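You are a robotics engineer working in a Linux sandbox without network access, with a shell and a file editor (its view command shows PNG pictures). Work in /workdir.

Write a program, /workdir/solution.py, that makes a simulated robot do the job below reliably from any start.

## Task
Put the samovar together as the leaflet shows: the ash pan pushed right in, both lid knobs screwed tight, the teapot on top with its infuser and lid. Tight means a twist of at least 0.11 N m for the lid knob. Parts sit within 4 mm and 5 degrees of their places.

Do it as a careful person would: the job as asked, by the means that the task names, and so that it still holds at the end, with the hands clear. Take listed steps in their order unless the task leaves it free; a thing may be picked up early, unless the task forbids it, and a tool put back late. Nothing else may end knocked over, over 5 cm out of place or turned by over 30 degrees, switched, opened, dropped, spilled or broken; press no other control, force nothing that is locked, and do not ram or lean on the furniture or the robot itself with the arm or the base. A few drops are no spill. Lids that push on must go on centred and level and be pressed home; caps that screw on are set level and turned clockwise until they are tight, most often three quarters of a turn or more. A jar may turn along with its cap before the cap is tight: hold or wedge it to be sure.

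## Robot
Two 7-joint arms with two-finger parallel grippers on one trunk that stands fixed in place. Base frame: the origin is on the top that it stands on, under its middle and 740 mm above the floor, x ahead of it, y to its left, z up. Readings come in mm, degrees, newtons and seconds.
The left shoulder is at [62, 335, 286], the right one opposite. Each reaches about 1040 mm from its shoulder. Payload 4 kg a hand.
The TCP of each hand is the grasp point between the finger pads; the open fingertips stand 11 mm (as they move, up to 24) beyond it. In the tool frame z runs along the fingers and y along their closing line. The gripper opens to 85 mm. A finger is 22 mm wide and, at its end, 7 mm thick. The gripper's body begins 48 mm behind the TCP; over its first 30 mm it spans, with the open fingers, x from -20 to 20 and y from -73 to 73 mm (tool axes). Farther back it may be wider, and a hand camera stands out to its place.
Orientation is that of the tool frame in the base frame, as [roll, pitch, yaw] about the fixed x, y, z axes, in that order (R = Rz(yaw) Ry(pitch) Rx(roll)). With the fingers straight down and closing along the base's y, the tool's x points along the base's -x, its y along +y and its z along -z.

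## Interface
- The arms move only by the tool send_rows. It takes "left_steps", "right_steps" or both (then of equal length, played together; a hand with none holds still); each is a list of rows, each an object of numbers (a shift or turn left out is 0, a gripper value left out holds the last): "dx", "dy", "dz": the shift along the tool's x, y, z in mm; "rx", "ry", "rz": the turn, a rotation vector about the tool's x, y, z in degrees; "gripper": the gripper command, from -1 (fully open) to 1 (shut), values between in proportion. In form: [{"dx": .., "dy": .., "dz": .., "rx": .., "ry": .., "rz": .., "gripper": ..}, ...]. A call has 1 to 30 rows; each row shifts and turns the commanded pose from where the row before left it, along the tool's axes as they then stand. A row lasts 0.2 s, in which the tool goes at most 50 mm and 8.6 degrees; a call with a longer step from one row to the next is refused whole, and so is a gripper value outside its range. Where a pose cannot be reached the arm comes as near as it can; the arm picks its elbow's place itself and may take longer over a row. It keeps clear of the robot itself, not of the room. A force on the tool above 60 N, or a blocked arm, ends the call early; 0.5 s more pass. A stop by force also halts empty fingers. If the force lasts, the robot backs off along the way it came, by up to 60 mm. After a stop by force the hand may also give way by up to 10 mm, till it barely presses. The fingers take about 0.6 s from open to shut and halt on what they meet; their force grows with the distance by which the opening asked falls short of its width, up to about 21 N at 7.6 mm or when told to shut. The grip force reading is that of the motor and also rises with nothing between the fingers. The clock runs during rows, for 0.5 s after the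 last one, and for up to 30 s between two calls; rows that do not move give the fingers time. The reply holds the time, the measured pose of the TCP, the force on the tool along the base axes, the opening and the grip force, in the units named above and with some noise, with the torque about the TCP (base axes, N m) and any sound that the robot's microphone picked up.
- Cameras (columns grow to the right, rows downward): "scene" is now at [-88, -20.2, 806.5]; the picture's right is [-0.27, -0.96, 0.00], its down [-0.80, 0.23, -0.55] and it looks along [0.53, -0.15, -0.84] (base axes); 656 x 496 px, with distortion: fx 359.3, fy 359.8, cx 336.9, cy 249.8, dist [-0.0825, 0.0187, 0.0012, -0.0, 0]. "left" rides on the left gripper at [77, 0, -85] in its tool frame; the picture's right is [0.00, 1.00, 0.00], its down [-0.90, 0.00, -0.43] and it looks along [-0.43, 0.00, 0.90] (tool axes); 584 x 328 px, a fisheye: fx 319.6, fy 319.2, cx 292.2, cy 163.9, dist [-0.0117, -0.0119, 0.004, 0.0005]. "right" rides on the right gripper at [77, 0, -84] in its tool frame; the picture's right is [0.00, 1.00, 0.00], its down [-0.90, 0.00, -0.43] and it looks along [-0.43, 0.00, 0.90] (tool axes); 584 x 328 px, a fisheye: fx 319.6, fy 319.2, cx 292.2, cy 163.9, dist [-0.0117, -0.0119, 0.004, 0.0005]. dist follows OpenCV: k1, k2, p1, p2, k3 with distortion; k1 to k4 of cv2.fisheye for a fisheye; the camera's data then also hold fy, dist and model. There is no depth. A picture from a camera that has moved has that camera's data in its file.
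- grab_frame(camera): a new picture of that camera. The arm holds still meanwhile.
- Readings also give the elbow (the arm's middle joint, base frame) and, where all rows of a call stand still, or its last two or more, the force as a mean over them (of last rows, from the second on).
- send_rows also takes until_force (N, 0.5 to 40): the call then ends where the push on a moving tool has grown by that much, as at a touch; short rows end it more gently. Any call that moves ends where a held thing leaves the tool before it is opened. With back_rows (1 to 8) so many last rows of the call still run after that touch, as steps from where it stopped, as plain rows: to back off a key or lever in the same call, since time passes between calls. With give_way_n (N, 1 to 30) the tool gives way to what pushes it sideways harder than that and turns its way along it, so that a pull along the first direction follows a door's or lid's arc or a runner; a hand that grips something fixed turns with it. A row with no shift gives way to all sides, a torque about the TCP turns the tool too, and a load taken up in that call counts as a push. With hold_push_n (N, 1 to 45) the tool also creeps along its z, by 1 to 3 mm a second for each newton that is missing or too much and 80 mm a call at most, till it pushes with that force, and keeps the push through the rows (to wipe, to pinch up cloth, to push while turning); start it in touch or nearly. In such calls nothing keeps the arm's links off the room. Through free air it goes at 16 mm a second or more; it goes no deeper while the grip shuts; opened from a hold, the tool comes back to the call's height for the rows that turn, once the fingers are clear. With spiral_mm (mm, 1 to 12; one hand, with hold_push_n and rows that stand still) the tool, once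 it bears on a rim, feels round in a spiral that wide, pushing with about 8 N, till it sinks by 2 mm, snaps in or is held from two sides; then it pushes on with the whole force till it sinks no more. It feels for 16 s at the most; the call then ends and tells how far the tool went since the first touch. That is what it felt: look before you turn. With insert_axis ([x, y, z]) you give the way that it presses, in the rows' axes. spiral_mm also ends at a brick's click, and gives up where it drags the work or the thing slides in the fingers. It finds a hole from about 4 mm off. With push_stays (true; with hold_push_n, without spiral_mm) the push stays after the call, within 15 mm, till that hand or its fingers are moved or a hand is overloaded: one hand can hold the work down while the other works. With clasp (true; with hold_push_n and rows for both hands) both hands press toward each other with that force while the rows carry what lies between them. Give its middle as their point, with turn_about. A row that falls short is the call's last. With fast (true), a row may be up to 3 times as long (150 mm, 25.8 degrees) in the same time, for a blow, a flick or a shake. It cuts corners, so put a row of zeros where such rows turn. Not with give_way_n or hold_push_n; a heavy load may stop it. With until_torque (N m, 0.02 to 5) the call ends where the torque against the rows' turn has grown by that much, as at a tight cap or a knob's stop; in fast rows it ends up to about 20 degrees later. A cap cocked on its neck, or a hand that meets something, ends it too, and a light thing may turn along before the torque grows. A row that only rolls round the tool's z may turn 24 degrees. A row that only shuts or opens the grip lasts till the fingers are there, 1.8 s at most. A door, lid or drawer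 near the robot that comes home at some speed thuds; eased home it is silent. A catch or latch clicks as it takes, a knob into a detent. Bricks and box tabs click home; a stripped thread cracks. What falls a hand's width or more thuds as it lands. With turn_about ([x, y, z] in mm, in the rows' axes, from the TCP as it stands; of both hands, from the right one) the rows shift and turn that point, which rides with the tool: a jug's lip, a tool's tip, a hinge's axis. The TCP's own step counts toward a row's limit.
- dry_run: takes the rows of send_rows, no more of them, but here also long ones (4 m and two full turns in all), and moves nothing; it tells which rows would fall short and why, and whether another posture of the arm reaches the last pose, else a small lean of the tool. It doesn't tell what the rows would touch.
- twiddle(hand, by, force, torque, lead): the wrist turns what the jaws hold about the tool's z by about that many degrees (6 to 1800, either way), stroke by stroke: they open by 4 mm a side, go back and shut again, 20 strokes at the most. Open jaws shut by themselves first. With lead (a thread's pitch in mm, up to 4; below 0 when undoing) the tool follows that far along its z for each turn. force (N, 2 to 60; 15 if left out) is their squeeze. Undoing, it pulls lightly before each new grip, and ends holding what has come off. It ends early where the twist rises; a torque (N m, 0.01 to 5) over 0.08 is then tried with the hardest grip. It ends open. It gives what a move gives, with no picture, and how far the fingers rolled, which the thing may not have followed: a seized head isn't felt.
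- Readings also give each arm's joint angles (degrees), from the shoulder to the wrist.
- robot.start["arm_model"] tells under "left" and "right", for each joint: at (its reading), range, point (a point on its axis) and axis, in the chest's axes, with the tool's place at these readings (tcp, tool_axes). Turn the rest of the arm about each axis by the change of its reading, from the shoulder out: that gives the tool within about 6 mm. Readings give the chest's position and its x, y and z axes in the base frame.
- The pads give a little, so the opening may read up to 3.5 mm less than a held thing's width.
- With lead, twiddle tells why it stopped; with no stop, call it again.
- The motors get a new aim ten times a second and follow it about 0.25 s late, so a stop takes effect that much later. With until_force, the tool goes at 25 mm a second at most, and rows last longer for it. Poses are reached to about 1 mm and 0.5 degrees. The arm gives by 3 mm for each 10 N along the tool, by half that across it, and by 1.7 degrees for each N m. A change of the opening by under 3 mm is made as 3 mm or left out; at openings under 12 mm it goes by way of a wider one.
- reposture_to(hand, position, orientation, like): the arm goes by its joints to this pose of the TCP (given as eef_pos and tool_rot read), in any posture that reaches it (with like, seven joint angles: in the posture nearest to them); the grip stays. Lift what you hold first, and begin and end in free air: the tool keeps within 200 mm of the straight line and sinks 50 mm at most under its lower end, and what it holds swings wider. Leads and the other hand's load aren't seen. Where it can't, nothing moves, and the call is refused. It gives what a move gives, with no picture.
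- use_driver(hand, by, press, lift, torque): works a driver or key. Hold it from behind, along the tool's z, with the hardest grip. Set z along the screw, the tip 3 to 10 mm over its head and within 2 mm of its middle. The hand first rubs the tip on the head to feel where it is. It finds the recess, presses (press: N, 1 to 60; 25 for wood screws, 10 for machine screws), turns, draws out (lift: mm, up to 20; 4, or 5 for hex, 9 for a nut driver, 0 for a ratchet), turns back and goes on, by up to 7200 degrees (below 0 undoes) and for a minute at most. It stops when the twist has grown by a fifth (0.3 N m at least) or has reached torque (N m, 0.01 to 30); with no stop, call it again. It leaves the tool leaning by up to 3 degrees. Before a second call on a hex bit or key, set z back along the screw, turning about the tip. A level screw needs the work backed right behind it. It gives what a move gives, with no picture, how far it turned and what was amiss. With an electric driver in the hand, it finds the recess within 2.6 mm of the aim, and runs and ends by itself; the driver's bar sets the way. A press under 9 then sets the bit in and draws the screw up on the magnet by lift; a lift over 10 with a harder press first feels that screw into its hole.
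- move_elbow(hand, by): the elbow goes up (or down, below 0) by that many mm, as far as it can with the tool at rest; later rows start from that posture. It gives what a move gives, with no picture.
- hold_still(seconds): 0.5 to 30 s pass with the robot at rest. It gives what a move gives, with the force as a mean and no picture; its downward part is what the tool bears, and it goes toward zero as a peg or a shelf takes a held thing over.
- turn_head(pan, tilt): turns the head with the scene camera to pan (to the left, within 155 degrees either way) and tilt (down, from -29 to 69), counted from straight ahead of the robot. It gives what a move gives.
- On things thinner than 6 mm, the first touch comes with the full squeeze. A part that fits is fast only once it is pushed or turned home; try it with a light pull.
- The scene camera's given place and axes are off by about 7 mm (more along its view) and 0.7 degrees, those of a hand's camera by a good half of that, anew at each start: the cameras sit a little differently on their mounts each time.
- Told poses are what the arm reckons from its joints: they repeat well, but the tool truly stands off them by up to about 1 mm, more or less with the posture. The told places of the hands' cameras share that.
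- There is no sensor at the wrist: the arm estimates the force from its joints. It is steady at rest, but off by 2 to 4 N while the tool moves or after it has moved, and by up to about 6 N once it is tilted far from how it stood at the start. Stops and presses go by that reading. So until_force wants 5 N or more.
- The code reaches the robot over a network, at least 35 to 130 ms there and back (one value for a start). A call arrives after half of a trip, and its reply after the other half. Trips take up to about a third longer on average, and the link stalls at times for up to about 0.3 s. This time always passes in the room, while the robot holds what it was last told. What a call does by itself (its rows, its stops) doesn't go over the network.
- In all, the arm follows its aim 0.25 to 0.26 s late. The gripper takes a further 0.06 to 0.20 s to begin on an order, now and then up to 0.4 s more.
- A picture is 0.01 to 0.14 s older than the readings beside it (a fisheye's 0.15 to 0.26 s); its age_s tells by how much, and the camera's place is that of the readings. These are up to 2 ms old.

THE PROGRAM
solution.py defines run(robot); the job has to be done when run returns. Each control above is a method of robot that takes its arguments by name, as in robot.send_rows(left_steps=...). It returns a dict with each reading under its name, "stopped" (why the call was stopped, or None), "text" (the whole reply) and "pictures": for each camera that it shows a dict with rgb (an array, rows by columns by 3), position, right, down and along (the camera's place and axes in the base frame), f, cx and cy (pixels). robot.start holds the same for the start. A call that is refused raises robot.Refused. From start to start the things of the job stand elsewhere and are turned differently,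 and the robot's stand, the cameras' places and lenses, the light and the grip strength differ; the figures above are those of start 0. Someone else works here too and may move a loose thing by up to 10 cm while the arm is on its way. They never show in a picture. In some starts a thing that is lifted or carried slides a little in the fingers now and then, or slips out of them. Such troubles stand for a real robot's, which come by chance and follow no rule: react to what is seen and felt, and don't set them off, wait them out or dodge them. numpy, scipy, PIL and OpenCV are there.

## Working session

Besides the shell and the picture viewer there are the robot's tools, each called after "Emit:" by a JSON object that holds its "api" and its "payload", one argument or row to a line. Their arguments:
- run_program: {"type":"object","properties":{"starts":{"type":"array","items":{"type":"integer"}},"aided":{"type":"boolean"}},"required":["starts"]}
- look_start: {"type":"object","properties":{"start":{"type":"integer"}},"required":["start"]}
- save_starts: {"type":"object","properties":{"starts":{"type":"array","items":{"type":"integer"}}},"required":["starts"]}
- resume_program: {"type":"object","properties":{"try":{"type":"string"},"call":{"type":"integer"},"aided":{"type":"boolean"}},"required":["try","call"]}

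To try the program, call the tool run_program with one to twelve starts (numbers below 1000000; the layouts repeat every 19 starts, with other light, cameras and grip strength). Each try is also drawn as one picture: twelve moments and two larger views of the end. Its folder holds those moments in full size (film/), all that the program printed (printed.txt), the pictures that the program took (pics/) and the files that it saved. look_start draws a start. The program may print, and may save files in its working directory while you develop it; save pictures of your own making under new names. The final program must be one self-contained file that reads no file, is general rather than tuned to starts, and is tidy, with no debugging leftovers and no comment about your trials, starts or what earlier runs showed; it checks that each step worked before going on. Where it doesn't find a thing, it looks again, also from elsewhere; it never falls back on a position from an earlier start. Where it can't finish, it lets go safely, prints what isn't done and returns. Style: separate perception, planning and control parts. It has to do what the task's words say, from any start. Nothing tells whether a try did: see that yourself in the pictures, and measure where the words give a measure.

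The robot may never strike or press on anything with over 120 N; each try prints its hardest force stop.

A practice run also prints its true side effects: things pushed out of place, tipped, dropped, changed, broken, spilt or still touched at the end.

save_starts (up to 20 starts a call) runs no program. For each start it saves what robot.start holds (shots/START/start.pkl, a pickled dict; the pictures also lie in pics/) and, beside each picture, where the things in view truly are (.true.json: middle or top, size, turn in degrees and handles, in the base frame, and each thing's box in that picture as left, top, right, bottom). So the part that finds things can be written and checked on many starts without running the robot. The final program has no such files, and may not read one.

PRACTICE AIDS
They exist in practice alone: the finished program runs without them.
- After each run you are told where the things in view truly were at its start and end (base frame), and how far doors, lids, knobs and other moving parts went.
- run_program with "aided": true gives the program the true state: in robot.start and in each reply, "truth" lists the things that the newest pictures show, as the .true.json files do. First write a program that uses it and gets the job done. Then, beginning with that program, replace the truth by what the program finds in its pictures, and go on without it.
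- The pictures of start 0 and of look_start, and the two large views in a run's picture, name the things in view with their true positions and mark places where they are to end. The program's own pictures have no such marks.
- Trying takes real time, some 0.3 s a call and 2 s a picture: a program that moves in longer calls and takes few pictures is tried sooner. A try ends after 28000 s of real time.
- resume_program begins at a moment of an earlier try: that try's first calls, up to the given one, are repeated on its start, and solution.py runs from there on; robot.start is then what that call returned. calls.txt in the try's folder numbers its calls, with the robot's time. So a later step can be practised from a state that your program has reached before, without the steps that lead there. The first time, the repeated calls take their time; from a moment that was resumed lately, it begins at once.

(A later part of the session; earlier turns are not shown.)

```bash
cd /workdir && cat src/f_watch.py
```

```text
from f_vision import *  # DEV

NAMES = ["boiler", "block"] + [seat.name for seat in SEATS]
HAND_MOUNT = np.array([2.5, 2.5, 4.5, 0.4, 0.4, 0.4])
HEAD_MOUNT = np.array([6, 6, 9, 0.8, 0.8, 0.8])


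class Watcher:
    """Keeps the world up to date from pictures."""

    def __init__(self):
        self.world = World()
        self.mounts, self.whites = {}, {}
        self.grain = {}  # for each thing, the size of a pixel where it was last measured
        self.lost, self.fallen = set(), set()
        self.drawings = 0.0  # how many of the leaflet's drawings were made out
        self.spots = np.mgrid[-200:1200:35, -900:900:35, 12:13].reshape(3, -1).T.astype(float)
        self.searched = np.zeros(len(self.spots), bool)

    def picture(self, camera, data, bodies):
        """A picture with the robot masked out. Each body holds an arm's balls, its tool's pose and its opening."""
        picture = Picture(camera, data, self.mounts.get(camera, np.eye(4)))
        for hand, (balls, tool, opening) in bodies.items():
            picture.hide_balls(balls[:14] if hand == camera else balls)
            if hand == camera:
                picture.tool, picture.opening = tool, opening
                if hand not in self.mounts:
                    self.mounts[hand] = shift_to_pads([picture])
                    picture.T = picture.told @ self.mounts[hand]
                picture.hide_fingers()
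        if self.world.table is not None:
            picture.balance(self.world, self.whites.get(camera))
            self.whites[camera] = picture.white
        return picture

    def missing(self):
        return [name for name in NAMES[1:] if name not in self.world.things or name in self.lost]

    def note(self, picture, name, T):
        self.world.things[name] = T
        self.grain[name] = picture.pixel_size(self.world.middle(name))
        self.lost.discard(name)

    def lose(self, name, fell=False):
        self.lost.add(name)
        self.world.fitted.discard(name)
        self.fallen |= {kind_of(name)} if fell else set()
        self.searched[:] = False

    def read_room(self, pictures):
        """Finds the table, the larger things, the leaflet and the wall."""
        world = self.world
        world.table = find_table([picture for picture in pictures if picture.camera == "scene"])
        for picture in pictures:
            picture.balance(world)
            wanted = [name for name in ("boiler", "lid") if name not in world.things]
            for name, T in discover(picture, world, wanted).items() if wanted else ():
                self.note(picture, name, T)
        self.drawings, world.things["leaflet"] = find_leaflet(pictures, world)
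        world.things["wall"] = wall_behind(world.table, world.things["leaflet"])

    def sight_boiler(self, picture):
        """Finds the boiler anew, before anything is fitted to it."""
        found = discover(picture, World(table=self.world.table), ["boiler"])
        if found and picture.pixel_size(found["boiler"][:3, 3]) < 0.8 * self.grain.get("boiler", np.inf):
            self.note(picture, "boiler", found["boiler"])
        return bool(found)

    def calibrate_hand(self, pictures):
        """Finds how a hand's camera sits on its mount from several views of the boiler, and which way that faces."""
        bare, trials = World(table=self.world.table), []
        mount = self.mounts[pictures[0].camera] @ shift_to_pads(pictures)
        for picture in pictures:
            picture.T = picture.told @ mount
            picture.hide_fingers()
        evidences = [Evidence(picture, bare) for picture in pictures]
        boiler = [Group(["boiler"], self.world.things["boiler"], (8, 8, 0, 0, 0, 5))]
        things = adjust(pictures, {"boiler": boiler[0].pivot}, boiler, (12, 6), HAND_MOUNT)
        for flip in FLIPS["boiler"]:
            T = things["boiler"] @ turn(Z, flip)
            trials.append((sum(each.slide("boiler", T, 0.0, 0)[0] * each.picture.pixel_size(T[:3, 3]) ** 2 for each in evidences), T))
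        things = adjust(pictures, {"boiler": max(trials, key=lambda trial: trial[0])[1]}, boiler, (4, 2), HAND_MOUNT)
        if np.median([judge(picture, things, "boiler").quality for picture in pictures]) < 0.45:
            raise Trouble("the views of the boiler don't agree")
        self.mounts[pictures[0].camera] = inverse(pictures[0].told) @ pictures[0].T
        self.note(pictures[-1], "boiler", things["boiler"])

    def calibrate_head(self, pictures):
        """Finds how the scene camera sits from the things that the hands have seen; forgets what only it has seen."""
        picture, world = pictures[-1], self.world
        found = discover(picture, World(table=world.table), ["boiler"])
        if found:
            ways = [apply(T, (0, 0, 120)) - picture.eye for T in (found["boiler"], world.things["boiler"])]
            picture.T = pose(picture.eye, swing(*ways) @ picture.T[:3, :3])
        self.world = world = world.changed(**{name: None for name, grain in self.grain.items() if grain > 1.8})
        adjust([picture], world.things, [Group(list(set(NAMES) & set(world.things)), np.eye(4), np.zeros(6))], (6, 3, 2), HEAD_MOUNT)
        self.mounts["scene"] = inverse(picture.told) @ picture.T
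        for each in pictures:
            each.T = each.told @ self.mounts["scene"]

    def review(self, picture):
        """Checks the loose things that a picture shows, and looks in it for those that are missing."""
        world, absent, sought = self.world, set(), self.missing()
        if Faces(picture, {"boiler": world.things["boiler"]}, "boiler").share > 0.6:
            things, verdict = self.fit_samovar(picture, world)
            if verdict.share > 0.4 and (verdict.quality < 0.25 or gap(things["boiler"], world.things["boiler"])[0] > 12):
                self.lose("boiler")
                raise Trouble("the samovar is not where it was")
        for name in set(NAMES[1:]) - {*world.fitted, *sought}:
            if Faces(picture, world.things, name).share > 0.6:
                things = adjust([picture], world.things, [level_group(world, name, 3, 4)], (4, 2))
                verdict, finer = judge(picture, things, name), self.grain[name] / picture.pixel_size(world.middle(name))
                if verdict.quality < 0.3:
                    absent.add(name)
                if name in absent or finer > 1.5 or (finer > 0.8 and not verdict.found):
                    sought.append(name)
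                elif finer > 0.8:
                    self.note(picture, name, things[name])
        found = discover(picture, world.changed(**dict.fromkeys(sought)), sought, self.fallen) if sought else {}
        for name, T in found.items():
            alikes = [each for each in sought if kind_of(each) == kind_of(name)]
            name = min(alikes, key=lambda each: self.strangeness(each, T, each in absent))
            self.note(picture, name, T)
            sought.remove(name)
        for name in absent.intersection(sought):
            self.lose(name)
        spots, rays = self.spots, unit(self.spots - picture.eye)
        distance = np.linalg.norm(spots - picture.eye, axis=1)
        self.searched |= picture.shows(spots) & (distance < 520) & (cast_all(world.things, picture.eye, rays)[0] > distance - 40)

    def strangeness(self, name, T, absent):
        """How unlikely it is that the thing seen at T is the one of that name."""
        if name not in self.world.things:
            return 60.0
        distance = np.linalg.norm(apply(T, SHAPES[kind_of(name)].centre) - self.world.middle(name))
        return min(distance, 50.0) if absent or name in self.lost else distance

    def spot_to_search(self, name):
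        """Where to look next for a thing; None when all of the table has been searched."""
        left = ~self.searched & (self.world.inside_table(self.spots) > 0)
        left &= self.world.changed(**{name: None}).room(self.spots[:, None], 0.0) > 5
        if not left.any():
            return None
        likely = self.world.middle(name if name in self.world.things else "boiler")
        spots = self.spots[left]
        worth = np.exp(-cdist(spots, spots, "sqeuclidean") / 130 ** 2) @ np.exp(-np.linalg.norm(spots - likely, axis=1) / 150)
        return spots[worth.argmax()]

    def give_up_on(self, spot):
        self.searched |= np.linalg.norm(self.spots - spot, axis=1) < 80

    def measure(self, pictures, name):
        """Measures a part from close by."""
        world, kind = self.world, kind_of(name)
        if name in world.fitted:
            return self.inspect(pictures, SEAT_OF[name])
        T = world.things[name]
        steady = T[2, 2] > 0.999 and abs(T[2, 3]) < 1
        group = Group([name], pose(world.middle(name)), (3, 3, 0, 0, 0, 6) if steady else (3, 3, 1.5, 2, 2, 6))
        things = adjust(pictures, world.things, [group], (6, 3, 2))
        verdicts = [judge(picture, things, name) for picture in pictures]
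        if not any(verdict.found for verdict in verdicts) or any(v.share > 0.5 and v.quality < 0.3 for v in verdicts):
            self.lose(name)
            raise Trouble(f"the {kind} is not where it was")
        self.note(pictures[-1], name, things[name])

    def fit_samovar(self, picture, world, focus=None, carrier="boiler"):
        """The things of a world with its samovar laid on the picture, and how well that lies there."""
        names, boiler = list(world.samovar()), world.things["boiler"]
        things = adjust([picture], world.things, [Group(names, boiler, (5, 5, 0, 0, 0, 3))], (7, 3))
        if focus is not None:
            group = Group(names if carrier == "boiler" else [carrier], pose(focus), (0.7, 0.7, 0, 0, 0, 0.4), 45.0)
            things = adjust([picture], things, [group], (2,) if carrier == "boiler" else (4, 2))
        return things, judge(picture, things, "lid" if "lid" in names else "boiler")

    def follow_samovar(self, picture, focus, carrier="boiler"):
        """Measures the boiler and all that is fitted to it as one, and then one of these parts about a point."""
        world = self.world
        if Faces(picture, world.things, "lid" if "lid" in world.fitted else "boiler").share > 0.1:
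            things, verdict = self.fit_samovar(picture, world, focus, carrier)
            if verdict.quality < 0.35:
                self.lose("boiler")
                raise Trouble("the samovar is not where it was")
            world.things.update(things)

    def sight_samovar(self, picture):
        """Looks for the samovar near where it was, and tells whether it was found."""
        world, T = self.world, self.world.things["boiler"]
        evidence = Evidence(picture, world.changed(**dict.fromkeys(world.samovar())))
        for yaws, step, count in ([0], 10, 14), (range(-48, 49, 8), 3, 6), (range(-6, 7, 2), 1.5, 3):
            tries = [(*evidence.slide_group(world.samovar(T @ turn(Z, yaw)), step, count), yaw) for yaw in yaws]
            _, offset, yaw = max(tries, key=lambda found: found[0])
            T = moved(T @ turn(Z, yaw), offset)
        things, verdict = self.fit_samovar(picture, world.changed(**world.samovar(T)))
        if verdict.found:
            world.things.update(things)
        return verdict.found

    def in_fingers(self, picture, name, tool, held):
        """How the part in the fingers lies in the tool's frame, given that it may have sunk or swung between them."""
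        pads, T = frame(apply(tool, 15 * Z), tool[:3, 1], -Z), tool @ held
        sunk, swung = (Group([name], pads, (4, 0, 0.4, 0, 0, angle)) for angle in (0, 8))
        trials = [(0.1 * bool(drop), moved(T, drop * pads[:3, 0]), sunk) for drop in (0, 5, 10, 15, -5)]
        trials += [(0.15 + 0.05 * bool(drop or angle), pads @ shift(drop) @ turn(Z, angle) @ inverse(pads) @ T, swung)
                   for drop in (0, 6) for angle in (0, 12, -12, 25, -25)]
        merit, seen = best_fit([picture], self.world.things, name, trials, 0.8)
        return inverse(tool) @ seen if merit > 0.35 else held

    def inspect(self, pictures, seat):
        """Measures a part at its seat, as level if that explains the pictures."""
        world, name = self.world, seat.name
        goal, pivot = world.goal(seat), pose(world.middle(name))
        T, level = upright(world.things[name], goal[2, 3]), Group([name], pivot, (2, 2, 0, 0, 0, 4))
        if name == "pan":
            starts = [goal @ shift(y=-out) for out in range(0, 60, 6)]
        elif REPEATS[kind_of(name)] < ROUND:
            starts = [T @ turn(Z, sign * yaw) for yaw in (4, 8, 13, 20) for sign in (1, -1)]
        else:
            starts = [goal]
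        merit, T = best_fit(pictures, world.things, name, [(0.0, T, level)] + [(0.03, each, level) for each in starts], 0.85)
        anyhow = Group([name], pivot, (2, 2, 2, 4, 4, 4))
        askew = best_fit(pictures, world.things, name, [(0.15, each, anyhow) for each in (T, moved(goal, 5 * Z), world.things[name])], 0.85)
        merit, T = max((merit, T), askew, key=lambda found: found[0])
        if merit < 0.3:
            self.lose(name, fell=True)
            raise Trouble(f"the {name} is not at its seat")
        self.note(pictures[-1], name, T)
        if seat.thread and world.is_fast(seat):
            world.turn_lid_with(seat)
```

```bash
cd /workdir && cat src/f_vision.py
```

```text
from e_camera import *  # DEV


class Faces:
    """Samples of one thing's surface that a picture should show, and the share of the thing that they are."""

    def __init__(self, picture, things, name):
        shape, T = SHAPES[kind_of(name)], things[name]
        corners = picture.project(apply(T, shape.skin))
        low, high = corners.min(0) - 2, corners.max(0) + 2
        self.step = max(1.0, np.sqrt(np.prod(high - low) / 1000))
        pixels = np.mgrid[low[0]:high[0]:self.step, low[1]:high[1]:self.step].reshape(2, -1).T
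        rays = picture.rays(pixels)
        depth, material, _ = shape.cast(apply(inverse(T), picture.eye), rays @ T[:3, :3])
        hit = np.flatnonzero(np.isfinite(depth))
        others = {each: pose for each, pose in things.items() if each != name}
        seen = hit[(cast_all(others, picture.eye, rays[hit])[0] > depth[hit] - 2) & picture.shows_at(pixels[hit], depth[hit])]
        self.points, self.pixels = picture.eye + rays[seen] * depth[seen, None], pixels[seen]
        self.material, self.share = material[seen], len(seen) / max(len(hit), 1)


class Edges:
    """Samples of one thing's edges that a picture should show."""

    def __init__(self, picture, things, name, spacing=None):
        shape, T, eye = SHAPES[kind_of(name)], things[name], picture.eye
        size = picture.pixel_size(apply(T, shape.centre))
        points, tangents = shape.edges(apply(inverse(T), eye), size * (spacing or np.clip(shape.radius / size / 20, 1.5, 4)))
        points, tangents = apply(T, points), tangents @ T[:3, :3].T
        sides = np.cross(unit(points - eye), tangents)
        keep = picture.shows(points) & (np.linalg.norm(sides, axis=1) > 0.3)
        points, tangents, sides = points[keep], tangents[keep], unit(sides[keep])
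        rays = unit(np.vstack([unit(points - eye) + way * sides for way in (-3e-4, 3e-4)]))
        depth, material, normal, _ = (np.array(np.split(each, 2)) for each in cast_all(things, eye, rays))
        depth = depth - np.linalg.norm(points - eye, axis=1)
        sharp = (np.abs(depth[0] - depth[1]) > 3) | (material[0] != material[1])
        keep = (depth.max(0) > -1.5) & (np.abs(depth.min(0)) < 5) & (sharp | (np.sum(normal[0] * normal[1], 1) < 0.7))
        self.materials, self.worth = material[:, keep], np.where(sharp, CONTRAST[material[0], material[1]], 0.15)[keep]
        self.lay(picture, points[keep], tangents[keep])

    def lay(self, picture, points, tangents):
        """Finds where the samples lie in the picture and how they run there."""
        self.picture, self.points, self.pixels = picture, points, picture.project(points)
        sides = unit(np.cross(points - picture.eye, tangents))
        self.along = unit(picture.project(points + 0.01 * tangents) - self.pixels)
        across = (picture.project(points + 0.01 * sides) - self.pixels) / 0.01
        across -= self.along * np.sum(across * self.along, 1, keepdims=True)
        self.across, self.slopes = unit(across), sides * np.linalg.norm(across, axis=1, keepdims=True)
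        self.direction = np.round(np.arctan2(across[:, 1], across[:, 0]) * 6 / np.pi).astype(int) % 6

    def matches(self, reach):
        """Where steps in colour lie across each sample, in pixels, and how much each looks like that edge."""
        picture, s = self.picture, np.arange(-reach - 1.5, reach + 1.51, 0.5)
        line = self.pixels[:, None] + self.across[:, None] * s[:, None]
        lines = np.array([sample(picture.light, line + k * self.along[:, None]) for k in (-1, 0, 1)])
        light = lines.mean(0)
        step = np.linalg.norm(light[:, 2:] - light[:, :-2], axis=2)
        slant = np.linalg.norm(lines[2] - lines[0], axis=2)[:, 3:-3] / 2
        before, peak, after = step[:, 1:-3], step[:, 2:-2], step[:, 3:-1]
        strength = (peak - slant) / (light[:, 3:-3].mean(2) + 0.005) ** 0.55
        shown = picture.shows_at(line[:, 3:-3], np.linalg.norm(self.points - picture.eye, axis=1)[:, None])
        strength *= (peak >= before) & (peak > after) & shown
        tint = sample(picture.tints, line)
        colours = suits(tint[:, :-6], self.materials[0, :, None]) + suits(tint[:, 6:], self.materials[1, :, None])
        offsets = s[3:-3] + np.clip(0.25 * (before - after) / np.minimum(before - 2 * peak + after, -1e-9), -0.3, 0.3)
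        return offsets, np.clip((strength - 0.03) / 0.2, 0, 2) ** 0.7 * (0.3 + 0.35 * colours)

    def rates(self, pivot):
        """How many pixels the samples move for each shift and turn of the pivot's frame."""
        turning = np.radians(np.cross(self.points - pivot[:3, 3], self.slopes))
        return np.hstack([self.slopes @ pivot[:3, :3], turning @ pivot[:3, :3]])


class PadEdges(Edges):
    """Samples of the edges of the finger pads, as the hand's own camera sees them."""

    def __init__(self, picture):
        lines = PAD_LINES + (0, picture.opening / 2, finger_tip(picture.opening))
        lines = apply(picture.tool, np.vstack([lines, lines * (1, -1, 1)]))
        points, tangents = along_lines(lines, 1.0)
        self.materials, self.worth = np.full((2, len(points)), ANY), np.ones(len(points))
        self.lay(picture.unmasked(), points, tangents)


@dataclass
class Group:
    """Things that move as one, and how far they may be off in shifts and turns of the pivot's frame."""
    names: list
    pivot: np.ndarray
    freedom: tuple
    focus: float = np.inf  # edges farther than this from the pivot count little


def screw(x):
    return pose(x[:3], Rotation.from_rotvec(x[3:], degrees=True).as_matrix())


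def adjust(pictures, things, groups, reaches=(5, 2.5), mount=np.zeros(6)):
    """Moves the groups till their edges lie on those in the pictures. Given a freedom, the camera's mount moves too."""
    spread, start = np.concatenate([*(group.freedom for group in groups), mount]) + 1e-4, dict(things)
    x, things, mounted = np.zeros(len(spread)), dict(things), [picture.T for picture in pictures]
    for reach in reaches:
        rows = []
        for picture, (k, group) in itertools.product(pictures, enumerate(groups)):
            for name in group.names:
                edges = Edges(picture, things, name)
                J = np.zeros((len(edges.points), len(x)))
                J[:, 6 * k:6 * k + 6], J[:, -6:] = edges.rates(group.pivot), -edges.rates(picture.T)
                found, strength = edges.matches(reach)
                near = np.exp(-np.sum((edges.points - group.pivot[:3, 3]) ** 2, 1) / group.focus ** 2)
                rows.append((J, found + (J @ x)[:, None], strength, edges.worth * (0.05 + near)))
        for picture in (picture for picture in pictures if mount.any() and picture.tool is not None):
            edges = PadEdges(picture)
            J = np.hstack([np.zeros((len(edges.points), len(x) - 6)), -edges.rates(picture.T)])
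            found, strength = edges.matches(min(reach, 3))
            found, strength = (np.pad(each, ((0, 0), (0, rows[0][1].shape[1] - strength.shape[1]))) for each in
                               np.broadcast_arrays(found, strength))
            rows.append((J, found + (J @ x)[:, None], strength, edges.worth))
        J, offsets, strengths, worth = map(np.concatenate, zip(*rows))
        for width in np.geomspace(reach * 0.7, 0.6, 10):
            odds = strengths * np.exp(-0.5 * ((offsets - (J @ x)[:, None]) / width) ** 2)
            odds *= (worth / (odds.sum(1) + 0.15))[:, None]
            x = np.linalg.solve(J.T @ (J * odds.sum(1)[:, None]) + np.diag(spread ** -2.0), J.T @ np.sum(odds * offsets, 1))
        for k, group in enumerate(groups):
            change = group.pivot @ screw(x[6 * k:6 * k + 6]) @ inverse(group.pivot)
            things.update({name: change @ start[name] for name in group.names})
        for picture, T in zip(pictures, mounted):
            picture.T = T @ screw(x[-6:])
    return things


@dataclass
class Verdict:
    """How much of a thing is in view, and how well its edges and colours agree with the picture."""
    share: float
    edges: float
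    colours: float

    @property
    def quality(self):
        return self.edges * self.colours

    @property
    def found(self):
        return self.share > 0.35 and self.quality > 0.5 + 0.15 * (1 - self.share)


def judge(picture, things, name):
    faces, edges = Faces(picture, things, name), Edges(picture, things, name)
    if len(faces.points) < 10 or len(edges.points) < 10:
        return Verdict(0.0, 0.0, 0.0)
    offsets, strengths = edges.matches(2.0)
    support = np.minimum(2 * strengths, 1) * np.exp(-0.5 * (offsets / 1.2) ** 2)
    colours = suits(sample(picture.tints, faces.pixels), faces.material)
    return Verdict(faces.share, np.average(support.max(1), weights=edges.worth), colours.mean())


def best_fit(pictures, things, name, trials, enough=1.0):
    """Fits a thing from several starts, each with a handicap, a pose and a group; returns the best merit and its pose."""
    best = -1.0, None
    for handicap, T, group in trials:
        if best[0] < enough - handicap:
            fitted = adjust(pictures, {**things, name: T}, [group], (7, 3, 2))
            verdicts = [judge(picture, fitted, name) for picture in pictures]
            merit = np.average([each.quality for each in verdicts], weights=[each.share + 1e-3 for each in verdicts]) - handicap
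            best = max(best, (merit, fitted[name]), key=lambda found: found[0])
    return best


def edge_maps(picture):
    """For each of six directions and each pixel, what speaks for an edge."""
    smooth = cv2.GaussianBlur(picture.rgb, (0, 0), 0.7)
    dx, dy = (cv2.Sobel(smooth, -1, *way, scale=1 / 8) / (smooth.mean(2, keepdims=True) + 0.2) for way in ((1, 0), (0, 1)))
    steps = [np.abs(dx * np.cos(a) + dy * np.sin(a)).max(2) for a in np.arange(6, dtype=np.float32) * np.pi / 6]
    return np.array([cv2.GaussianBlur(np.clip(18 * (step - across) - 0.2, 0, 1.3), (0, 0), 0.8) - 0.25
                     for step, across in zip(steps, steps[3:] + steps[:3])])


def shift_to_pads(pictures):
    """The shift of a hand's camera, in its own frame, with which the pads are where its pictures show them."""
    picture, edges = pictures[0], PadEdges(pictures[0])
    maps = np.sum([edge_maps(each) for each in pictures], 0)
    shifts = np.mgrid[-10:10.1:0.8, -10:10.1:0.8, -15:15.1:1.5].reshape(3, -1).T
    pixels = picture.project(edges.points - (shifts @ picture.T[:3, :3].T)[:, None])
    scores = sum(sample(maps[i], pixels[:, edges.direction == i]).sum(1) for i in range(6))
    return pose(shifts[scores.argmax()])


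SEEDS = dict(boiler=2, lid=2, infuser=8, knob=5, handle=5)


class Evidence:
    """For each pixel, what speaks for each material and for edges of six directions, beyond the things known."""

    def __init__(self, picture, world):
        self.picture = picture
        self.likely = np.array([likelihood(picture.tints, material) for material in range(ANY)])
        self.known = np.logaddexp(self.likely[TABLE], -2.5)
        T, half = world.table
        top = apply(T, np.mgrid[-1:1:40j, -1:1:40j, 0:1].reshape(3, -1).T * [*(half - 8), 0])
        self.clear = picture.open & picture.silhouette([top])
        self.steps, self.stack = edge_maps(picture), None
        for name, T in in_sight(world.things):
            self.explain(name, T)

    def explain(self, name, T):
        covered = self.picture.outline_of(SHAPES[kind_of(name)], T, 1)
        if name == "block":
            self.known[covered] = np.logaddexp(self.likely[WOOD][covered], -2.5)
            self.steps[:, covered] *= 0.5
        else:
            self.clear &= ~covered
        self.stack = None

    def at(self, channels, pixels):
        if self.stack is None:
            self.stack = np.concatenate([np.clip((self.likely - self.known) / 2, -1, 1), self.steps]) * self.clear
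            self.stack[[STEEL, CREAM]] = 0
            self.stack[:, [0, -1]] = self.stack[:, :, [0, -1]] = 0
        height, width = self.clear.shape
        columns, rows = (np.clip(pixels[..., i] + 0.5, 0, end - 1).astype(np.int32) for i, end in enumerate((width, height)))
        return self.stack.ravel()[(channels * height + rows) * width + columns]

    def slide_group(self, things, step, count):
        """The best of the shifts of these things that lie on a level grid, after its score."""
        picture, samples = self.picture.unmasked(), []
        for name in things:
            faces = Faces(picture, things, name)
            edges, plain = Edges(picture, things, name, 1.5 * faces.step), faces.material < ANY
            samples += [(faces.points[plain], faces.material[plain], np.full(plain.sum(), faces.step ** 2)),
                        (edges.points, ANY + edges.direction, 5 * edges.worth * faces.step)]
        points, channels, weights = map(np.concatenate, zip(*samples))
        offsets = step * np.mgrid[-count:count + 1, -count:count + 1].reshape(2, -1).T
        pixels = picture.project(points)
        rates = np.array([(picture.project(points + axis) - pixels).ravel() for axis in (X, Y)])
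        scores = self.at(channels, pixels + (offsets @ rates).reshape(len(offsets), -1, 2)) @ weights
        return scores.max(), np.append(offsets[scores.argmax()], 0)

    def slide(self, kind, T, step, count):
        """The best of the poses that lie on a level grid about T, after its score."""
        score, offset = self.slide_group({kind: T}, step, count)
        return score, moved(T, offset)

    def best_near(self, kind, rest, spot, span):
        """The best pose of a part that rests in that way within span of a spot on its floor, after its score."""
        shape, size, upright = SHAPES[kind], self.picture.pixel_size(spot), rest[0] % 180 == rest[1] % 180 == 0
        period = 360 if not upright else 0 if REPEATS[kind] == ROUND else 360 / REPEATS[kind]
        step, bulky = max(1.3 * size, span / 10), upright and kind in ("boiler", "lid", "teapot")
        rounds = [(np.arange(0, period, 60 if bulky else 20), step, int(span / step) + 1), ([-7, 0, 7], step / 2.5, 4)]
        rounds += [(np.arange(0, period, 10), step / 6, 1)] * bulky + [([-3, 0, 3], step / 6, 3)]
        score, T = 0.0, resting(kind, rest, spot[0], spot[1], 0, spot[2])
        for yaws, step, count in rounds:
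            about = pose(T[:3, 3] if bulky else apply(T, shape.centre))
            tries = [self.slide(kind, about @ turn(Z, yaw) @ inverse(about) @ T, step, count) for yaw in (yaws if period else [0])]
            score, T = max(tries, key=lambda found: found[0])
            if score < 0:
                break
        return score, T

    def seeds(self, kind, world):
        """Spots on the table or the block where the part's colours gather."""
        shape, (T, half), cell = SHAPES[kind], world.table, 4.0
        grid = apply(T, np.mgrid[-half[0]:half[0]:cell, -half[1]:half[1]:cell, 0:1].transpose(1, 2, 3, 0)[:, :, 0])
        grid[..., 2] = world.floor(grid)
        pixels = self.picture.project(grid + shape.centre[2] * Z)
        signs = np.maximum(0, np.max([self.at(material, pixels) for material in SIGNS[kind]], 0))
        busy = np.maximum(0, np.max([self.at(ANY + direction, pixels) for direction in range(6)], 0))
        signs, busy = (ndimage.gaussian_filter(each, shape.radius / cell / 3.5) for each in (signs, busy))
        signs *= np.minimum(1, 12 * busy)
        peaks = (signs == ndimage.maximum_filter(signs, int(1.5 * shape.radius / cell) | 1)) & (signs > 0.05)
        return grid[peaks][np.argsort(-signs[peaks])]


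def level_group(world, name, slack=8.0, yaw=10.0):
    """A thing on its own, free to shift and turn on its floor."""
    return Group([name], pose(world.middle(name)), (slack, slack, 0, 0, 0, yaw))


def discover(picture, world, names, fallen=()):
    """Looks all over the table for these things, and returns the poses of those that it finds."""
    evidence, found, world = Evidence(picture, world), {}, world.changed()

    def candidates(name):
        kind = kind_of(name)
        for spot in evidence.seeds(kind, world)[:SEEDS.get(kind, 3)]:
            rests = RESTS[kind][:None if kind in (*fallen, "knob") else 1]
            for rest, floor in itertools.product(rests, world.floors_about(spot, 20)):
                score, T = evidence.best_near(kind, rest, picture.on_level(picture.project(spot), floor), SHAPES[kind].radius * 0.6 + 6)
                for flip in FLIPS.get(kind, [0]) if score > 0 else []:
                    there = world.changed(**{name: T @ turn(Z, flip)})
                    things = adjust([picture], there.things, [level_group(there, name)], (4, 2))
                    verdict = judge(picture, things, name)
                    if verdict.found and world.has_place(name, things[name]):
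                        yield evidence.slide(kind, things[name], 0.0, 0)[0] * verdict.quality ** 2, name, things[name]

    for batch in (["boiler"], ["lid", "block", "teapot"], ["ring", "potlid", "pan", "insert"], ["infuser", "knob", "handle"]):
        for _ in range(2):
            wanted = {kind_of(name): name for name in reversed(names) if kind_of(name) in batch and name not in found}
            offers = sorted((offer for name in wanted.values() for offer in candidates(name)), key=lambda offer: -offer[0])
            for _, name, T in offers:
                if name not in found and world.has_place(name, T):
                    found[name] = world.things[name] = T
                    evidence.explain(name, T)
            if not offers:
                break
    return found


def find_leaflet(pictures, world):
    """Where the leaflet's rows of drawings match best: how many of the twelve do, and its pose."""
    panels = np.array([(x, y, 0) for y in (220, 131, 40) for x in (-147, -49, 49, 147)])
    hues = np.array([1, 1, 1, 1, 1, 1, 1, 1, -1, -1, 1, 1])
    marks = apply(LEAFLET_FACE, panels[:, None] + [(-8, -8, 0), (8, -8, 0), (0, 8, 0), (-44, 0, 0), (44, 0, 0)])
    layers = []
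    for picture in pictures:
        shown = picture.open & ~np.any([picture.outline_of(SHAPES[kind_of(name)], T, 2) for name, T in in_sight(world.things)
                                        if name != "leaflet"], 0)
        layers.append(np.dstack([picture.tints[..., 0], suits(picture.tints, CREAM), shown]).astype(np.float32))

    def match(spots, R):
        scores = []
        for picture, layer in zip(pictures, layers):
            red, paper, shown = np.moveaxis(sample(layer, picture.project(spots[:, None, None] + marks @ R.T)), -1, 0)
            ink = np.clip(hues * (red[..., :3].mean(-1) - red[..., 3:].mean(-1)) / (0.09 + 0.04 * hues), 0, 1)
            facing = (picture.eye - spots - R @ LEAFLET_FACE[:3, 3]) @ R @ LEAFLET_FACE[:3, 2] > 30
            scores.append((1.5 * ink * paper[..., 3:].min(-1) - 0.5) * shown.min(-1) * facing[:, None])
        total = np.sum(scores, (0, 2))
        return total.max(), np.max(scores, 0)[total.argmax()].sum(), pose(spots[total.argmax()], R)

    T, half = world.table
    back = np.mgrid[100 - half[0]:half[0] - 100:16, 0:half[1] - 60:16, 0:1].reshape(3, -1).T
    best = max((match(apply(T, back * side), T[:3, :3] @ rotation(Z, 90 - 90 * side + yaw))
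                for side in (1, -1) for yaw in range(-42, 43, 6)), key=lambda found: found[0])[2]
    near = np.mgrid[-20:21:4, -20:21:4, 0:1].reshape(3, -1).T + best[:3, 3]
    return max((match(near, best[:3, :3] @ rotation(Z, yaw)) for yaw in range(-6, 7)), key=lambda found: found[0])[1:]
```

```bash
cd /workdir && cat src/g_plan.py
```

```text
from d_body import *  # DEV

# ======================================================================================
# Planning
# ======================================================================================

HOVER = 75.0  # how far back from a grip the hand looks at the part
STANDOFF = 25.0  # how far ahead of its seat a part is held for the last look
LIFT = 70.0
EASY = 42.0, 52.0  # the risk up to which a transfer is good enough, and one of the pan
REGRIP = 15.0  # the risk of putting a part down and taking it anew
JOINT_WEIGHTS = np.array([1.0, 1.0, 0.8, 1.0, 0.7, 0.7, 0.5])


@dataclass
class Stance:
    """A tool pose at which something is done, with the postures on the way there and away again."""
    T: np.ndarray
    path: np.ndarray
    cost: float
    brace: "Stance" = None  # of the other hand, if that has to hold the boiler meanwhile
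    on_boiler: np.ndarray = None  # the tool in the boiler's frame, if it holds the boiler

    @property
    def q(self):
        return self.path[0]


@dataclass
class Transfer:
    name: str
    hand: str
    grip: Grip
    pick: Stance
    place: Stance
    seated: bool
    cost: float

    @property
    def risk(self):
        return self.cost - lean_cost(self.grip.lean)


def other(hand):
    return HANDS[1 - HANDS.index(hand)]


def cheapest(stances):
    """The hand that has the better stance."""
    return min((hand for hand in HANDS if stances[hand]), key=lambda hand: stances[hand].cost)


def way_in(seat, boiler):
    """The offsets from its final pose through which a part comes; without a seat it is put down from above."""
    if seat is None:
        return np.array([LIFT * Z, 0 * Z])
    back = -boiler[:3, :3] @ seat.way
    if back[2] > 0.5:
        return np.array([back * (seat.depth + STANDOFF), 0 * Z])
    return np.array([back * (seat.depth + 10) + 60 * Z, back * (seat.depth + 10), 0 * Z])


def grips_for(kind, seat):
    """The grips that may serve, the best first. A knob is screwed on from straight above."""
    return sorted((grip for grip in GRIPS[kind] if not (seat and kind == "knob" and grip.lean)), key=lambda g: g.cost)


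def steps_along(offsets, step=12.0):
    return np.vstack([np.linspace(a, b, int(np.linalg.norm(b - a) / step) + 2) for a, b in zip(offsets, offsets[1:])])


def load_balls(kind, held):
    """Balls that stand for a part whose pose in the tool's frame is held."""
    return np.c_[apply(held, SHAPES[kind].skin), np.zeros(len(SHAPES[kind].skin))]


def laden_balls(name, grip):
    return np.vstack([hand_balls(grip.width), load_balls(kind_of(name), inverse(grip.T))])


def yaws_for(kind, rest):
    return [0] if REPEATS[kind] == ROUND and rest[1] % 180 == 0 else range(0, 360, 30)


def swept_room(world, tools, balls, offsets=np.zeros((1, 3)), back=(0.0,)):
    """For each tool pose, the least gap while it goes through the offsets and back along its own axis."""
    centres = np.einsum("nij,kj->nki", tools[:, :3, :3], balls[:, :3]) + tools[:, None, :3, 3]
    shifts = offsets[None] - np.array(back)[None, :, None] * tools[:, None, :3, 2]
    return world.room(centres[:, None] + shifts[:, :, None], balls[:, 3], 12.0).min(1)


class Planner:
    """Chooses grips, postures and ways, always for one arm with the other one parked."""

    def __init__(self, arms):
        self.arms, self.parks = arms, {}
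        self.shunned = {hand: np.empty((0, 7)) for hand in HANDS}  # postures that the arms failed to get to
        self.random = np.random.default_rng(0)

    def room(self, world, hand, q, balls=np.empty((0, 4)), beside=None):
        """For each posture, the least gap from the links and the tool's balls to the room and the robot."""
        arm = self.arms[hand]
        links, T = arm.link_balls(q)
        tool = np.einsum("nij,kj->nki", T[:, :3, :3], balls[:, :3]) + T[:, None, :3, 3]
        centres, radii = np.concatenate([links, tool], 1), np.r_[arm.LINKS[:, 3], balls[:, 3]]
        d = world.room(centres[:, 4:], radii[4:])
        coarse = np.flatnonzero((radii > 20) | (np.arange(len(radii)) % 6 == 0))
        centres, radii = centres[:, coarse], radii[coarse]
        beside = np.atleast_2d(self.parks[other(hand)] if beside is None else beside)
        fixed = np.vstack([self.arms[other(hand)].balls(each, 85.0) for each in beside])
        fixed = fixed[fixed[:, 3] > 10]
        apart = cdist(centres.reshape(-1, 3), fixed[:, :3]).reshape(len(links), len(radii), -1)
        d = np.minimum(d, (apart - radii[:, None] - fixed[:, 3]).min((1, 2)) - 10)
        own = np.linalg.norm(centres[:, 15:, None] - centres[:, None, :8], axis=-1)
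        return np.minimum(d, (own - radii[15:, None] - radii[:8]).min((1, 2)))

    def strain(self, hand, q, near):
        """What a posture costs for being near the joints' ends, twisted, or far from the one before."""
        twist = 0.06 * (np.abs(q[:, 2]) + np.abs(q[:, 4])) + 0.4 * np.maximum(0, np.abs(q[:, 2]) - 45)
        shunned = 40 * (cdist(q, self.shunned[hand], "chebyshev") < 20).sum(1)
        return np.maximum(0, 22 - self.arms[hand].slack(q)) + twist + shunned + 0.08 * np.linalg.norm((q - near) * JOINT_WEIGHTS, axis=1)

    def stance(self, world, hand, tools, tracks, costs, near, balls, beside=None):
        """The best of these tool poses. From the posture found, the arm can follow that pose's track."""
        arm, rough = self.arms[hand], []
        for T, track, cost in zip(tools, tracks, costs):
            q = arm.postures(track[0])
            if len(q) and arm.reaches(np.array(track)).all():
                rough.append((cost + self.strain(hand, q, near).min(), cost, T, track, q))
        best = None
        for bound, cost, T, track, q in sorted(rough, key=lambda item: item[0]):
            if best and best.cost < bound + 3:
                break
            path, good = [], np.ones(len(q), bool)
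            for waypoint in track:
                q, done = arm.refine(q, waypoint, 7)
                good &= done & (arm.slack(q) > 5)
                path.append(q)
            if good.any():
                path = np.array(path)[:, good]
                room = self.room(world, hand, path.reshape(-1, 7), balls, beside).reshape(len(track), -1).min(0)
                total = np.mean([self.strain(hand, q, near) for q in path], 0) + 0.5 * (40 - room) + 1e3 * (room < 6)
                i = total.argmin()
                if total[i] < 1e3 and (best is None or cost + total[i] < best.cost):
                    best = Stance(T, path[:, i], cost + total[i])
        return best

    def grip_stance(self, world, hand, name, poses, grip, near, way=None):
        """How to take a part at one of these poses or, given its way in, how to bring it there and let go."""
        tools = poses @ grip.T
        keep = (tools[:, 2, 2] < 0.05) & self.arms[hand].reaches(tools)
        without, there = world.changed(**{name: None}), world.changed(**{name: poses[0]})
        carried = steps_along(np.array([LIFT * Z, 0 * Z]) if way is None else way)
        room = np.full(len(tools), np.inf)
        for scene, opening, how in ((without, grip.width, {}), (there, grip.spread, {}),
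                                    (there, grip.spread, dict(back=np.linspace(8, HOVER, 6))),
                                    (without, grip.width, dict(offsets=carried))):
            if not keep.any():
                return None
            room[keep] = np.minimum(room[keep], swept_room(scene, tools[keep], hand_balls(opening), **how))
            keep &= room > 1.0
        tools, backs = tools[keep], -HOVER * tools[keep, :3, 2]
        tracks = [[moved(T, offset) for offset in ([back, 0 * Z, LIFT * Z] if way is None else [*way, back])]
                  for T, back in zip(tools, backs)]
        costs = 3 * np.maximum(0, 4 - room[keep]) + 0.6 * np.maximum(0, np.degrees(np.arccos(-0.999 * tools[:, 2, 2])) - 45)
        return self.stance(without, hand, tools, tracks, costs, near, np.empty((0, 4)))

    def rim_stance(self, world, hand, angles, course, near, beside=None):
        """How to take the boiler by its rim, at one of these angles, and go with it through a course of poses."""
        grips, back = [(turn(Z, angle) @ grip.T, grip.cost) for angle in angles for grip in RIM], shift(z=-HOVER)
        tracks = [[course[0] @ T @ back, *(course @ T), course[-1] @ T @ back] for T, _ in grips]
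        stance = self.stance(world.changed(boiler=None), hand, [track[1] for track in tracks], tracks,
                             [cost for _, cost in grips], near, hand_balls(RIM[0].spread), beside)
        if stance:
            stance.on_boiler = inverse(course[0]) @ stance.T
        return stance

    def placing(self, world, hand, name, goal, seat, grip, near):
        """How to bring a part to its goal. The pan goes in so stiffly that the other hand has to hold the boiler."""
        boiler, helper = world.things["boiler"], other(hand)
        stance = self.grip_stance(world, hand, name, alike(kind_of(name), goal), grip, near, way_in(seat, boiler))
        if stance and seat and name == "pan":
            stance.brace = self.rim_stance(world.changed(pan=None), helper, [0], [boiler], self.parks[helper], stance.path)
            if not stance.brace:
                return None
            stance.cost += stance.brace.cost / 2
        return stance

    def transfer(self, world, name, goal, seat, postures, picks, barred):
        """The best way to carry a part to a goal in one grip.

        For each hand and grip, picks keeps how the part is taken, and barred whether the goal is out of reach.
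        """
        kind, best = kind_of(name), None
        for grip, hand in itertools.product(grips_for(kind, seat), HANDS):
            if best and best.cost < grip.cost + 12:
                break
            if (hand, grip) in barred:
                continue
            if (hand, grip) not in picks:
                picks[hand, grip] = self.grip_stance(world, hand, name, alike(kind, world.things[name]), grip, postures[hand])
            pick = picks[hand, grip]
            if not pick or (best and best.cost < grip.cost + pick.cost + 6):
                continue
            place = self.placing(world, hand, name, goal, seat, grip, pick.path[-1])
            if not place:
                barred.add((hand, grip))
                continue
            parked = np.abs(postures[other(hand)] - self.parks[other(hand)]).max() < 10
            cost = grip.cost + pick.cost + place.cost + (0 if parked else 6)
            if best is None or cost < best.cost:
                best = Transfer(name, hand, grip, pick, place, seat is not None, cost)
        return best

    def free_spots(self, world, name, keep_off=()):
        """Clear places on the table to put a part down at, the handiest first."""
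        grid = np.mgrid[100:800:25, -600:600:25, 0:1].reshape(3, -1).T.astype(float)
        radius = SHAPES[kind_of(name)].radius
        room = world.changed(**{name: None}).room(grid[:, None, None] + [[[0, 0, 200.0]]], 0.0, 200.0)[:, 0]
        for each, T in world.things.items():
            if each != name:
                room = np.minimum(room, cdist(grid[:, :2], apply(T, SHAPES[kind_of(each)].skin)[:, :2]).min(1))
        if len(keep_off):
            room = np.minimum(room, cdist(grid[:, :2], keep_off[:, :2]).min(1))
        room = np.minimum(room, world.inside_table(grid)) - radius
        reach = cdist(grid[:, :2], [arm.shoulder[:2] for arm in self.arms.values()])
        cost = (np.maximum(0, 110 - room) + 0.3 * np.abs(reach - 480).min(1) + 0.3 * np.maximum(0, reach - 620).max(1)
                + 0.08 * np.linalg.norm(grid - world.middle(name), axis=1) + 1e3 * ((room < 25) | (reach.min(1) < 220)))
        spots = []
        while cost.min() < 1e3 and len(spots) < 5:
            spots.append(grid[cost.argmin()])
            cost[np.linalg.norm(grid - spots[-1], axis=1) < 120] = np.inf
        return spots

    def seat_is_free(self, world, seat, limit=np.inf):
        """Whether a part can come to its seat in some grip, at no more than that cost."""
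        kind, goal, way = kind_of(seat.name), world.goal(seat), way_in(seat, world.things["boiler"])
        loose = world.changed(**dict.fromkeys([seat.name, "boiler", *world.fitted]))
        if swept_room(loose, goal[None], load_balls(kind, np.eye(4)), steps_along(way))[0] < 5:
            return False
        for grip, hand in itertools.product(grips_for(kind, seat), HANDS):
            place = grip.cost + 12 < limit and self.placing(world, hand, seat.name, goal, seat, grip, self.parks[hand])
            if place and grip.cost + place.cost < limit:
                return True
        return False

    def shunt(self, world, seat, postures, limit):
        """How to slide the bare boiler towards a pose in which the seat is free: the hand, its stance and the course."""
        boiler, others, skin = world.things["boiler"], world.changed(boiler=None), SHAPES["boiler"].skin
        shifts = [0 * X] + [r * rotation(Z, a) @ X for r in (40, 80) for a in range(0, 360, 45)]
        moves = itertools.product(shifts, (0, 25, -25, 50, -50, 75, -75, 100, -100, 130, -130))
        for v, angle in sorted(moves, key=lambda move: np.linalg.norm(move[0]) + 1.2 * abs(move[1]))[1:]:
            course = np.array([moved(boiler @ turn(Z, s * angle), s * v) for s in np.linspace(0, 1, 9)])
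            points = np.array([apply(T, skin) for T in course])
            room = others.room(points, 0.0, table=False)
            if (room < min(room[0] - 1, 18)).any() or world.inside_table(course[-1, :3, 3]) < 130:
                continue
            if self.seat_is_free(world.changed(boiler=course[-1]), seat, limit):
                course = course[:min(9, 1 + 400 // max(abs(angle), 1))]
                stances = {hand: self.rim_stance(world, hand, range(0, 360, 45), course[[0, len(course) // 2, -1]], postures[hand])
                           for hand in HANDS}
                if any(stances.values()):
                    hand = cheapest(stances)
                    return hand, stances[hand], course
        return None

    def put_downs(self, world, name, rest, postures, picks, keep_off=()):
        """Yields ways to put a part down on a free place so that it rests as asked."""
        kind = kind_of(name)
        for spot in self.free_spots(world, name, keep_off):
            goals = [resting(kind, rest, *spot[:2], yaw) for yaw in yaws_for(kind, rest)]
            found = [self.transfer(world, name, goal, None, postures, picks, set()) for goal in goals]
            yield from sorted(filter(None, found), key=lambda t: t.cost)

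    def has_routes(self, world, plan, start):
        """Whether the arm can get to a transfer's part, and on with it."""
        name, hand, grip = plan.name, plan.hand, plan.grip
        return (self.route(world, hand, start, plan.pick.q, hand_balls(grip.spread)) is not None and
                self.route(world.changed(**{name: None}), hand, plan.pick.path[-1], plan.place.q, laden_balls(name, grip)) is not None)

    def series(self, world, seat, postures, rests, barred):
        """The first of the safest series of transfers that ends on the seat, and the risk of that series.

        On its way the part may be put down to rest in the given ways, from the last of them to the first.
        """
        name, picks = seat.name, {}
        best, risk = self.transfer(world, name, world.goal(seat), seat, postures, picks, barred), np.inf
        if best and self.has_routes(world, best, postures[best.hand]):
            risk = best.risk
        for i, rest in enumerate(rests):
            firsts = itertools.islice(self.put_downs(world, name, rest, postures, picks), 24)
            while risk > EASY[kind_of(name) == "pan"] + REGRIP * (i + 1) and (first := next(firsts, None)):
                if first.risk + REGRIP < risk:
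                    there = world.changed(**{name: first.place.T @ inverse(first.grip.T)})
                    total = max(first.risk, self.series(there, seat, self.parks, rests[:min(i, 1)], barred)[1]) + REGRIP
                    if total < risk and self.has_routes(world, first, postures[first.hand]):
                        best, risk = first, total
        return best if risk < np.inf else None, risk

    def next_transfer(self, world, seat, postures):
        """Straight to the seat if that can be done well, else to a place on the table that brings the part closer."""
        if not self.seat_is_free(world, seat):
            return None
        kind, tilt = kind_of(seat.name), angle_between(world.things[seat.name][:3, 2], Z)
        rests = [rest for rest in RESTS[kind] if angle_between(resting(kind, rest)[:3, 2], Z) < tilt + 20]
        return self.series(world, seat, postures, rests, set())[0]

    def make_way(self, world, seat, postures):
        """How to put a loose part aside that hinders this one; None if there is no such part."""
        name, goal = seat.name, world.goal(seat)
        track = np.vstack([goal[:3, 3] + steps_along(way_in(seat, world.things["boiler"]) * 2), world.middle(name)])
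        apart = {each: cdist([world.middle(each)], track).min() for each in world.things
                 if kind_of(each) in GRIPS and each not in (name, *world.fitted)}
        near = sorted((each for each in apart if apart[each] < 170), key=apart.get)
        for group in [[each] for each in near] + [near] * (len(near) > 1):
            if self.next_transfer(world.changed(**dict.fromkeys(group)), seat, postures):
                for each, rest in ((each, rest) for each in group for rest in RESTS[kind_of(each)]):
                    for plan in self.put_downs(world, each, rest, postures, {}, track):
                        return plan
        return None

    def set_down(self, world, name, hand, grip, start):
        """How to put the part in the hand down on a free place, upright if that is easily done."""
        kind, spots, best = kind_of(name), self.free_spots(world, name), None
        for rest, spot in itertools.product(RESTS[kind], spots):
            goals = [alike(kind, resting(kind, rest, *spot[:2], yaw)) for yaw in yaws_for(kind, rest)]
            found = [self.grip_stance(world, hand, name, poses, grip, start, way_in(None, None)) for poses in goals]
            stance = min(filter(None, [best, *found]), key=lambda each: each.cost, default=None)
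            if stance is not best and self.route(world.changed(**{name: None}), hand, start, stance.q, laden_balls(name, grip)) is not None:
                best = stance
            if best and best.cost < 35:
                break
        return best

    def view(self, world, hand, point, distance, near, closer=0.0):
        """A stance from which the hand's camera sees a point, and from which the hand can come that much closer."""
        aims = [(0, 0)] + list(itertools.product(range(0, 360, 45), (20, 40)))
        tools, costs = [], []
        for yaw, lean in aims:
            T = pose(point, rotation(Z, yaw)) @ turn(Y, 180 + lean) @ shift(z=-distance)
            if world.room(np.linspace(T[:3, 3], point, 20)[None, :-4], 0.0)[0] > 5:
                tools += [T @ turn(Z, roll) for roll in range(0, 360, 45)]
                costs += [lean] * 8
        tracks = [[T, T @ shift(z=closer)] for T in tools]
        return self.stance(world, hand, tools, tracks, costs, near, hand_balls(85.0))

    def route(self, world, hand, start, goal, balls, beside=None):
        """Postures to go through from start to goal, or None."""
        arm, ends = self.arms[hand], np.array([start, goal])
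        at_ends = self.room(world, hand, ends, balls, beside)

        def clear(q, margin):
            allowed = (at_ends - 2 + 0.7 * cdist(q, ends, "chebyshev")).min(1)
            return self.room(world, hand, q, balls, beside) >= np.minimum(allowed, margin)

        raised = [arm.refine(q, moved(arm.tool_pose(q), height * Z), 12) for q in ends for height in (60, 130, 220)]
        anchors = np.vstack([ends, *(q[done] for q, done in raised), self.parks.get(hand, start)])
        for margin, count, spread in ((28, 60, 15), (22, 200, 30), (12, 300, 50)):
            a, b = anchors[self.random.integers(len(anchors), size=(2, count))]
            more = np.vstack([anchors[2:], a + (b - a) * self.random.random((count, 1)) + self.random.normal(0, spread, (count, 7))])
            more = more[(arm.slack(more) > 8) & (arm.forward(more)[2][:, 2, 2] < 0)]
            nodes = np.vstack([ends, more[clear(more, margin)] if len(more) else more])
            lengths, checked = cdist(nodes * JOINT_WEIGHTS, nodes * JOINT_WEIGHTS) + 12, set()
            for _ in range(150):
                before = dijkstra(lengths, indices=1, return_predecessors=True)[1]
                path = [0]
                while path[-1] >= 0 and path[-1] != 1:
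                    path.append(before[path[-1]])
                if path[-1] < 0:
                    break
                for i, j in set(zip(path, path[1:])) - checked:
                    if not clear(np.linspace(nodes[i], nodes[j], int(lengths[i, j] / 2)), margin).all():
                        lengths[i, j] = lengths[j, i] = 0
                        break
                    checked.add((i, j))
                else:
                    return nodes[path[1:]]
        return None

    def choose_parks(self, world, postures):
        """For each arm, a posture with the hand high, close to the shoulder and away from the samovar."""
        self.parks = dict(postures)
        for hand, arm in self.arms.items():
            q = np.array([(q1, 14, 0, 66, 0, 100, np.clip(postures[hand][6], -90, 90)) for q1 in range(-120, 121, 10)], float)
            tool = arm.forward(q)[2][:, :3, 3]
            away = np.minimum(np.linalg.norm((tool - world.middle("boiler"))[:, :2], axis=1), 480)
            room = world.room(arm.link_balls(q)[0][:, 4:], 120.0)
            self.parks[hand] = q[np.argmax(away + np.minimum(np.abs(tool[:, 1]), 450) + 0.2 * tool[:, 0] + 10 * room)]
```

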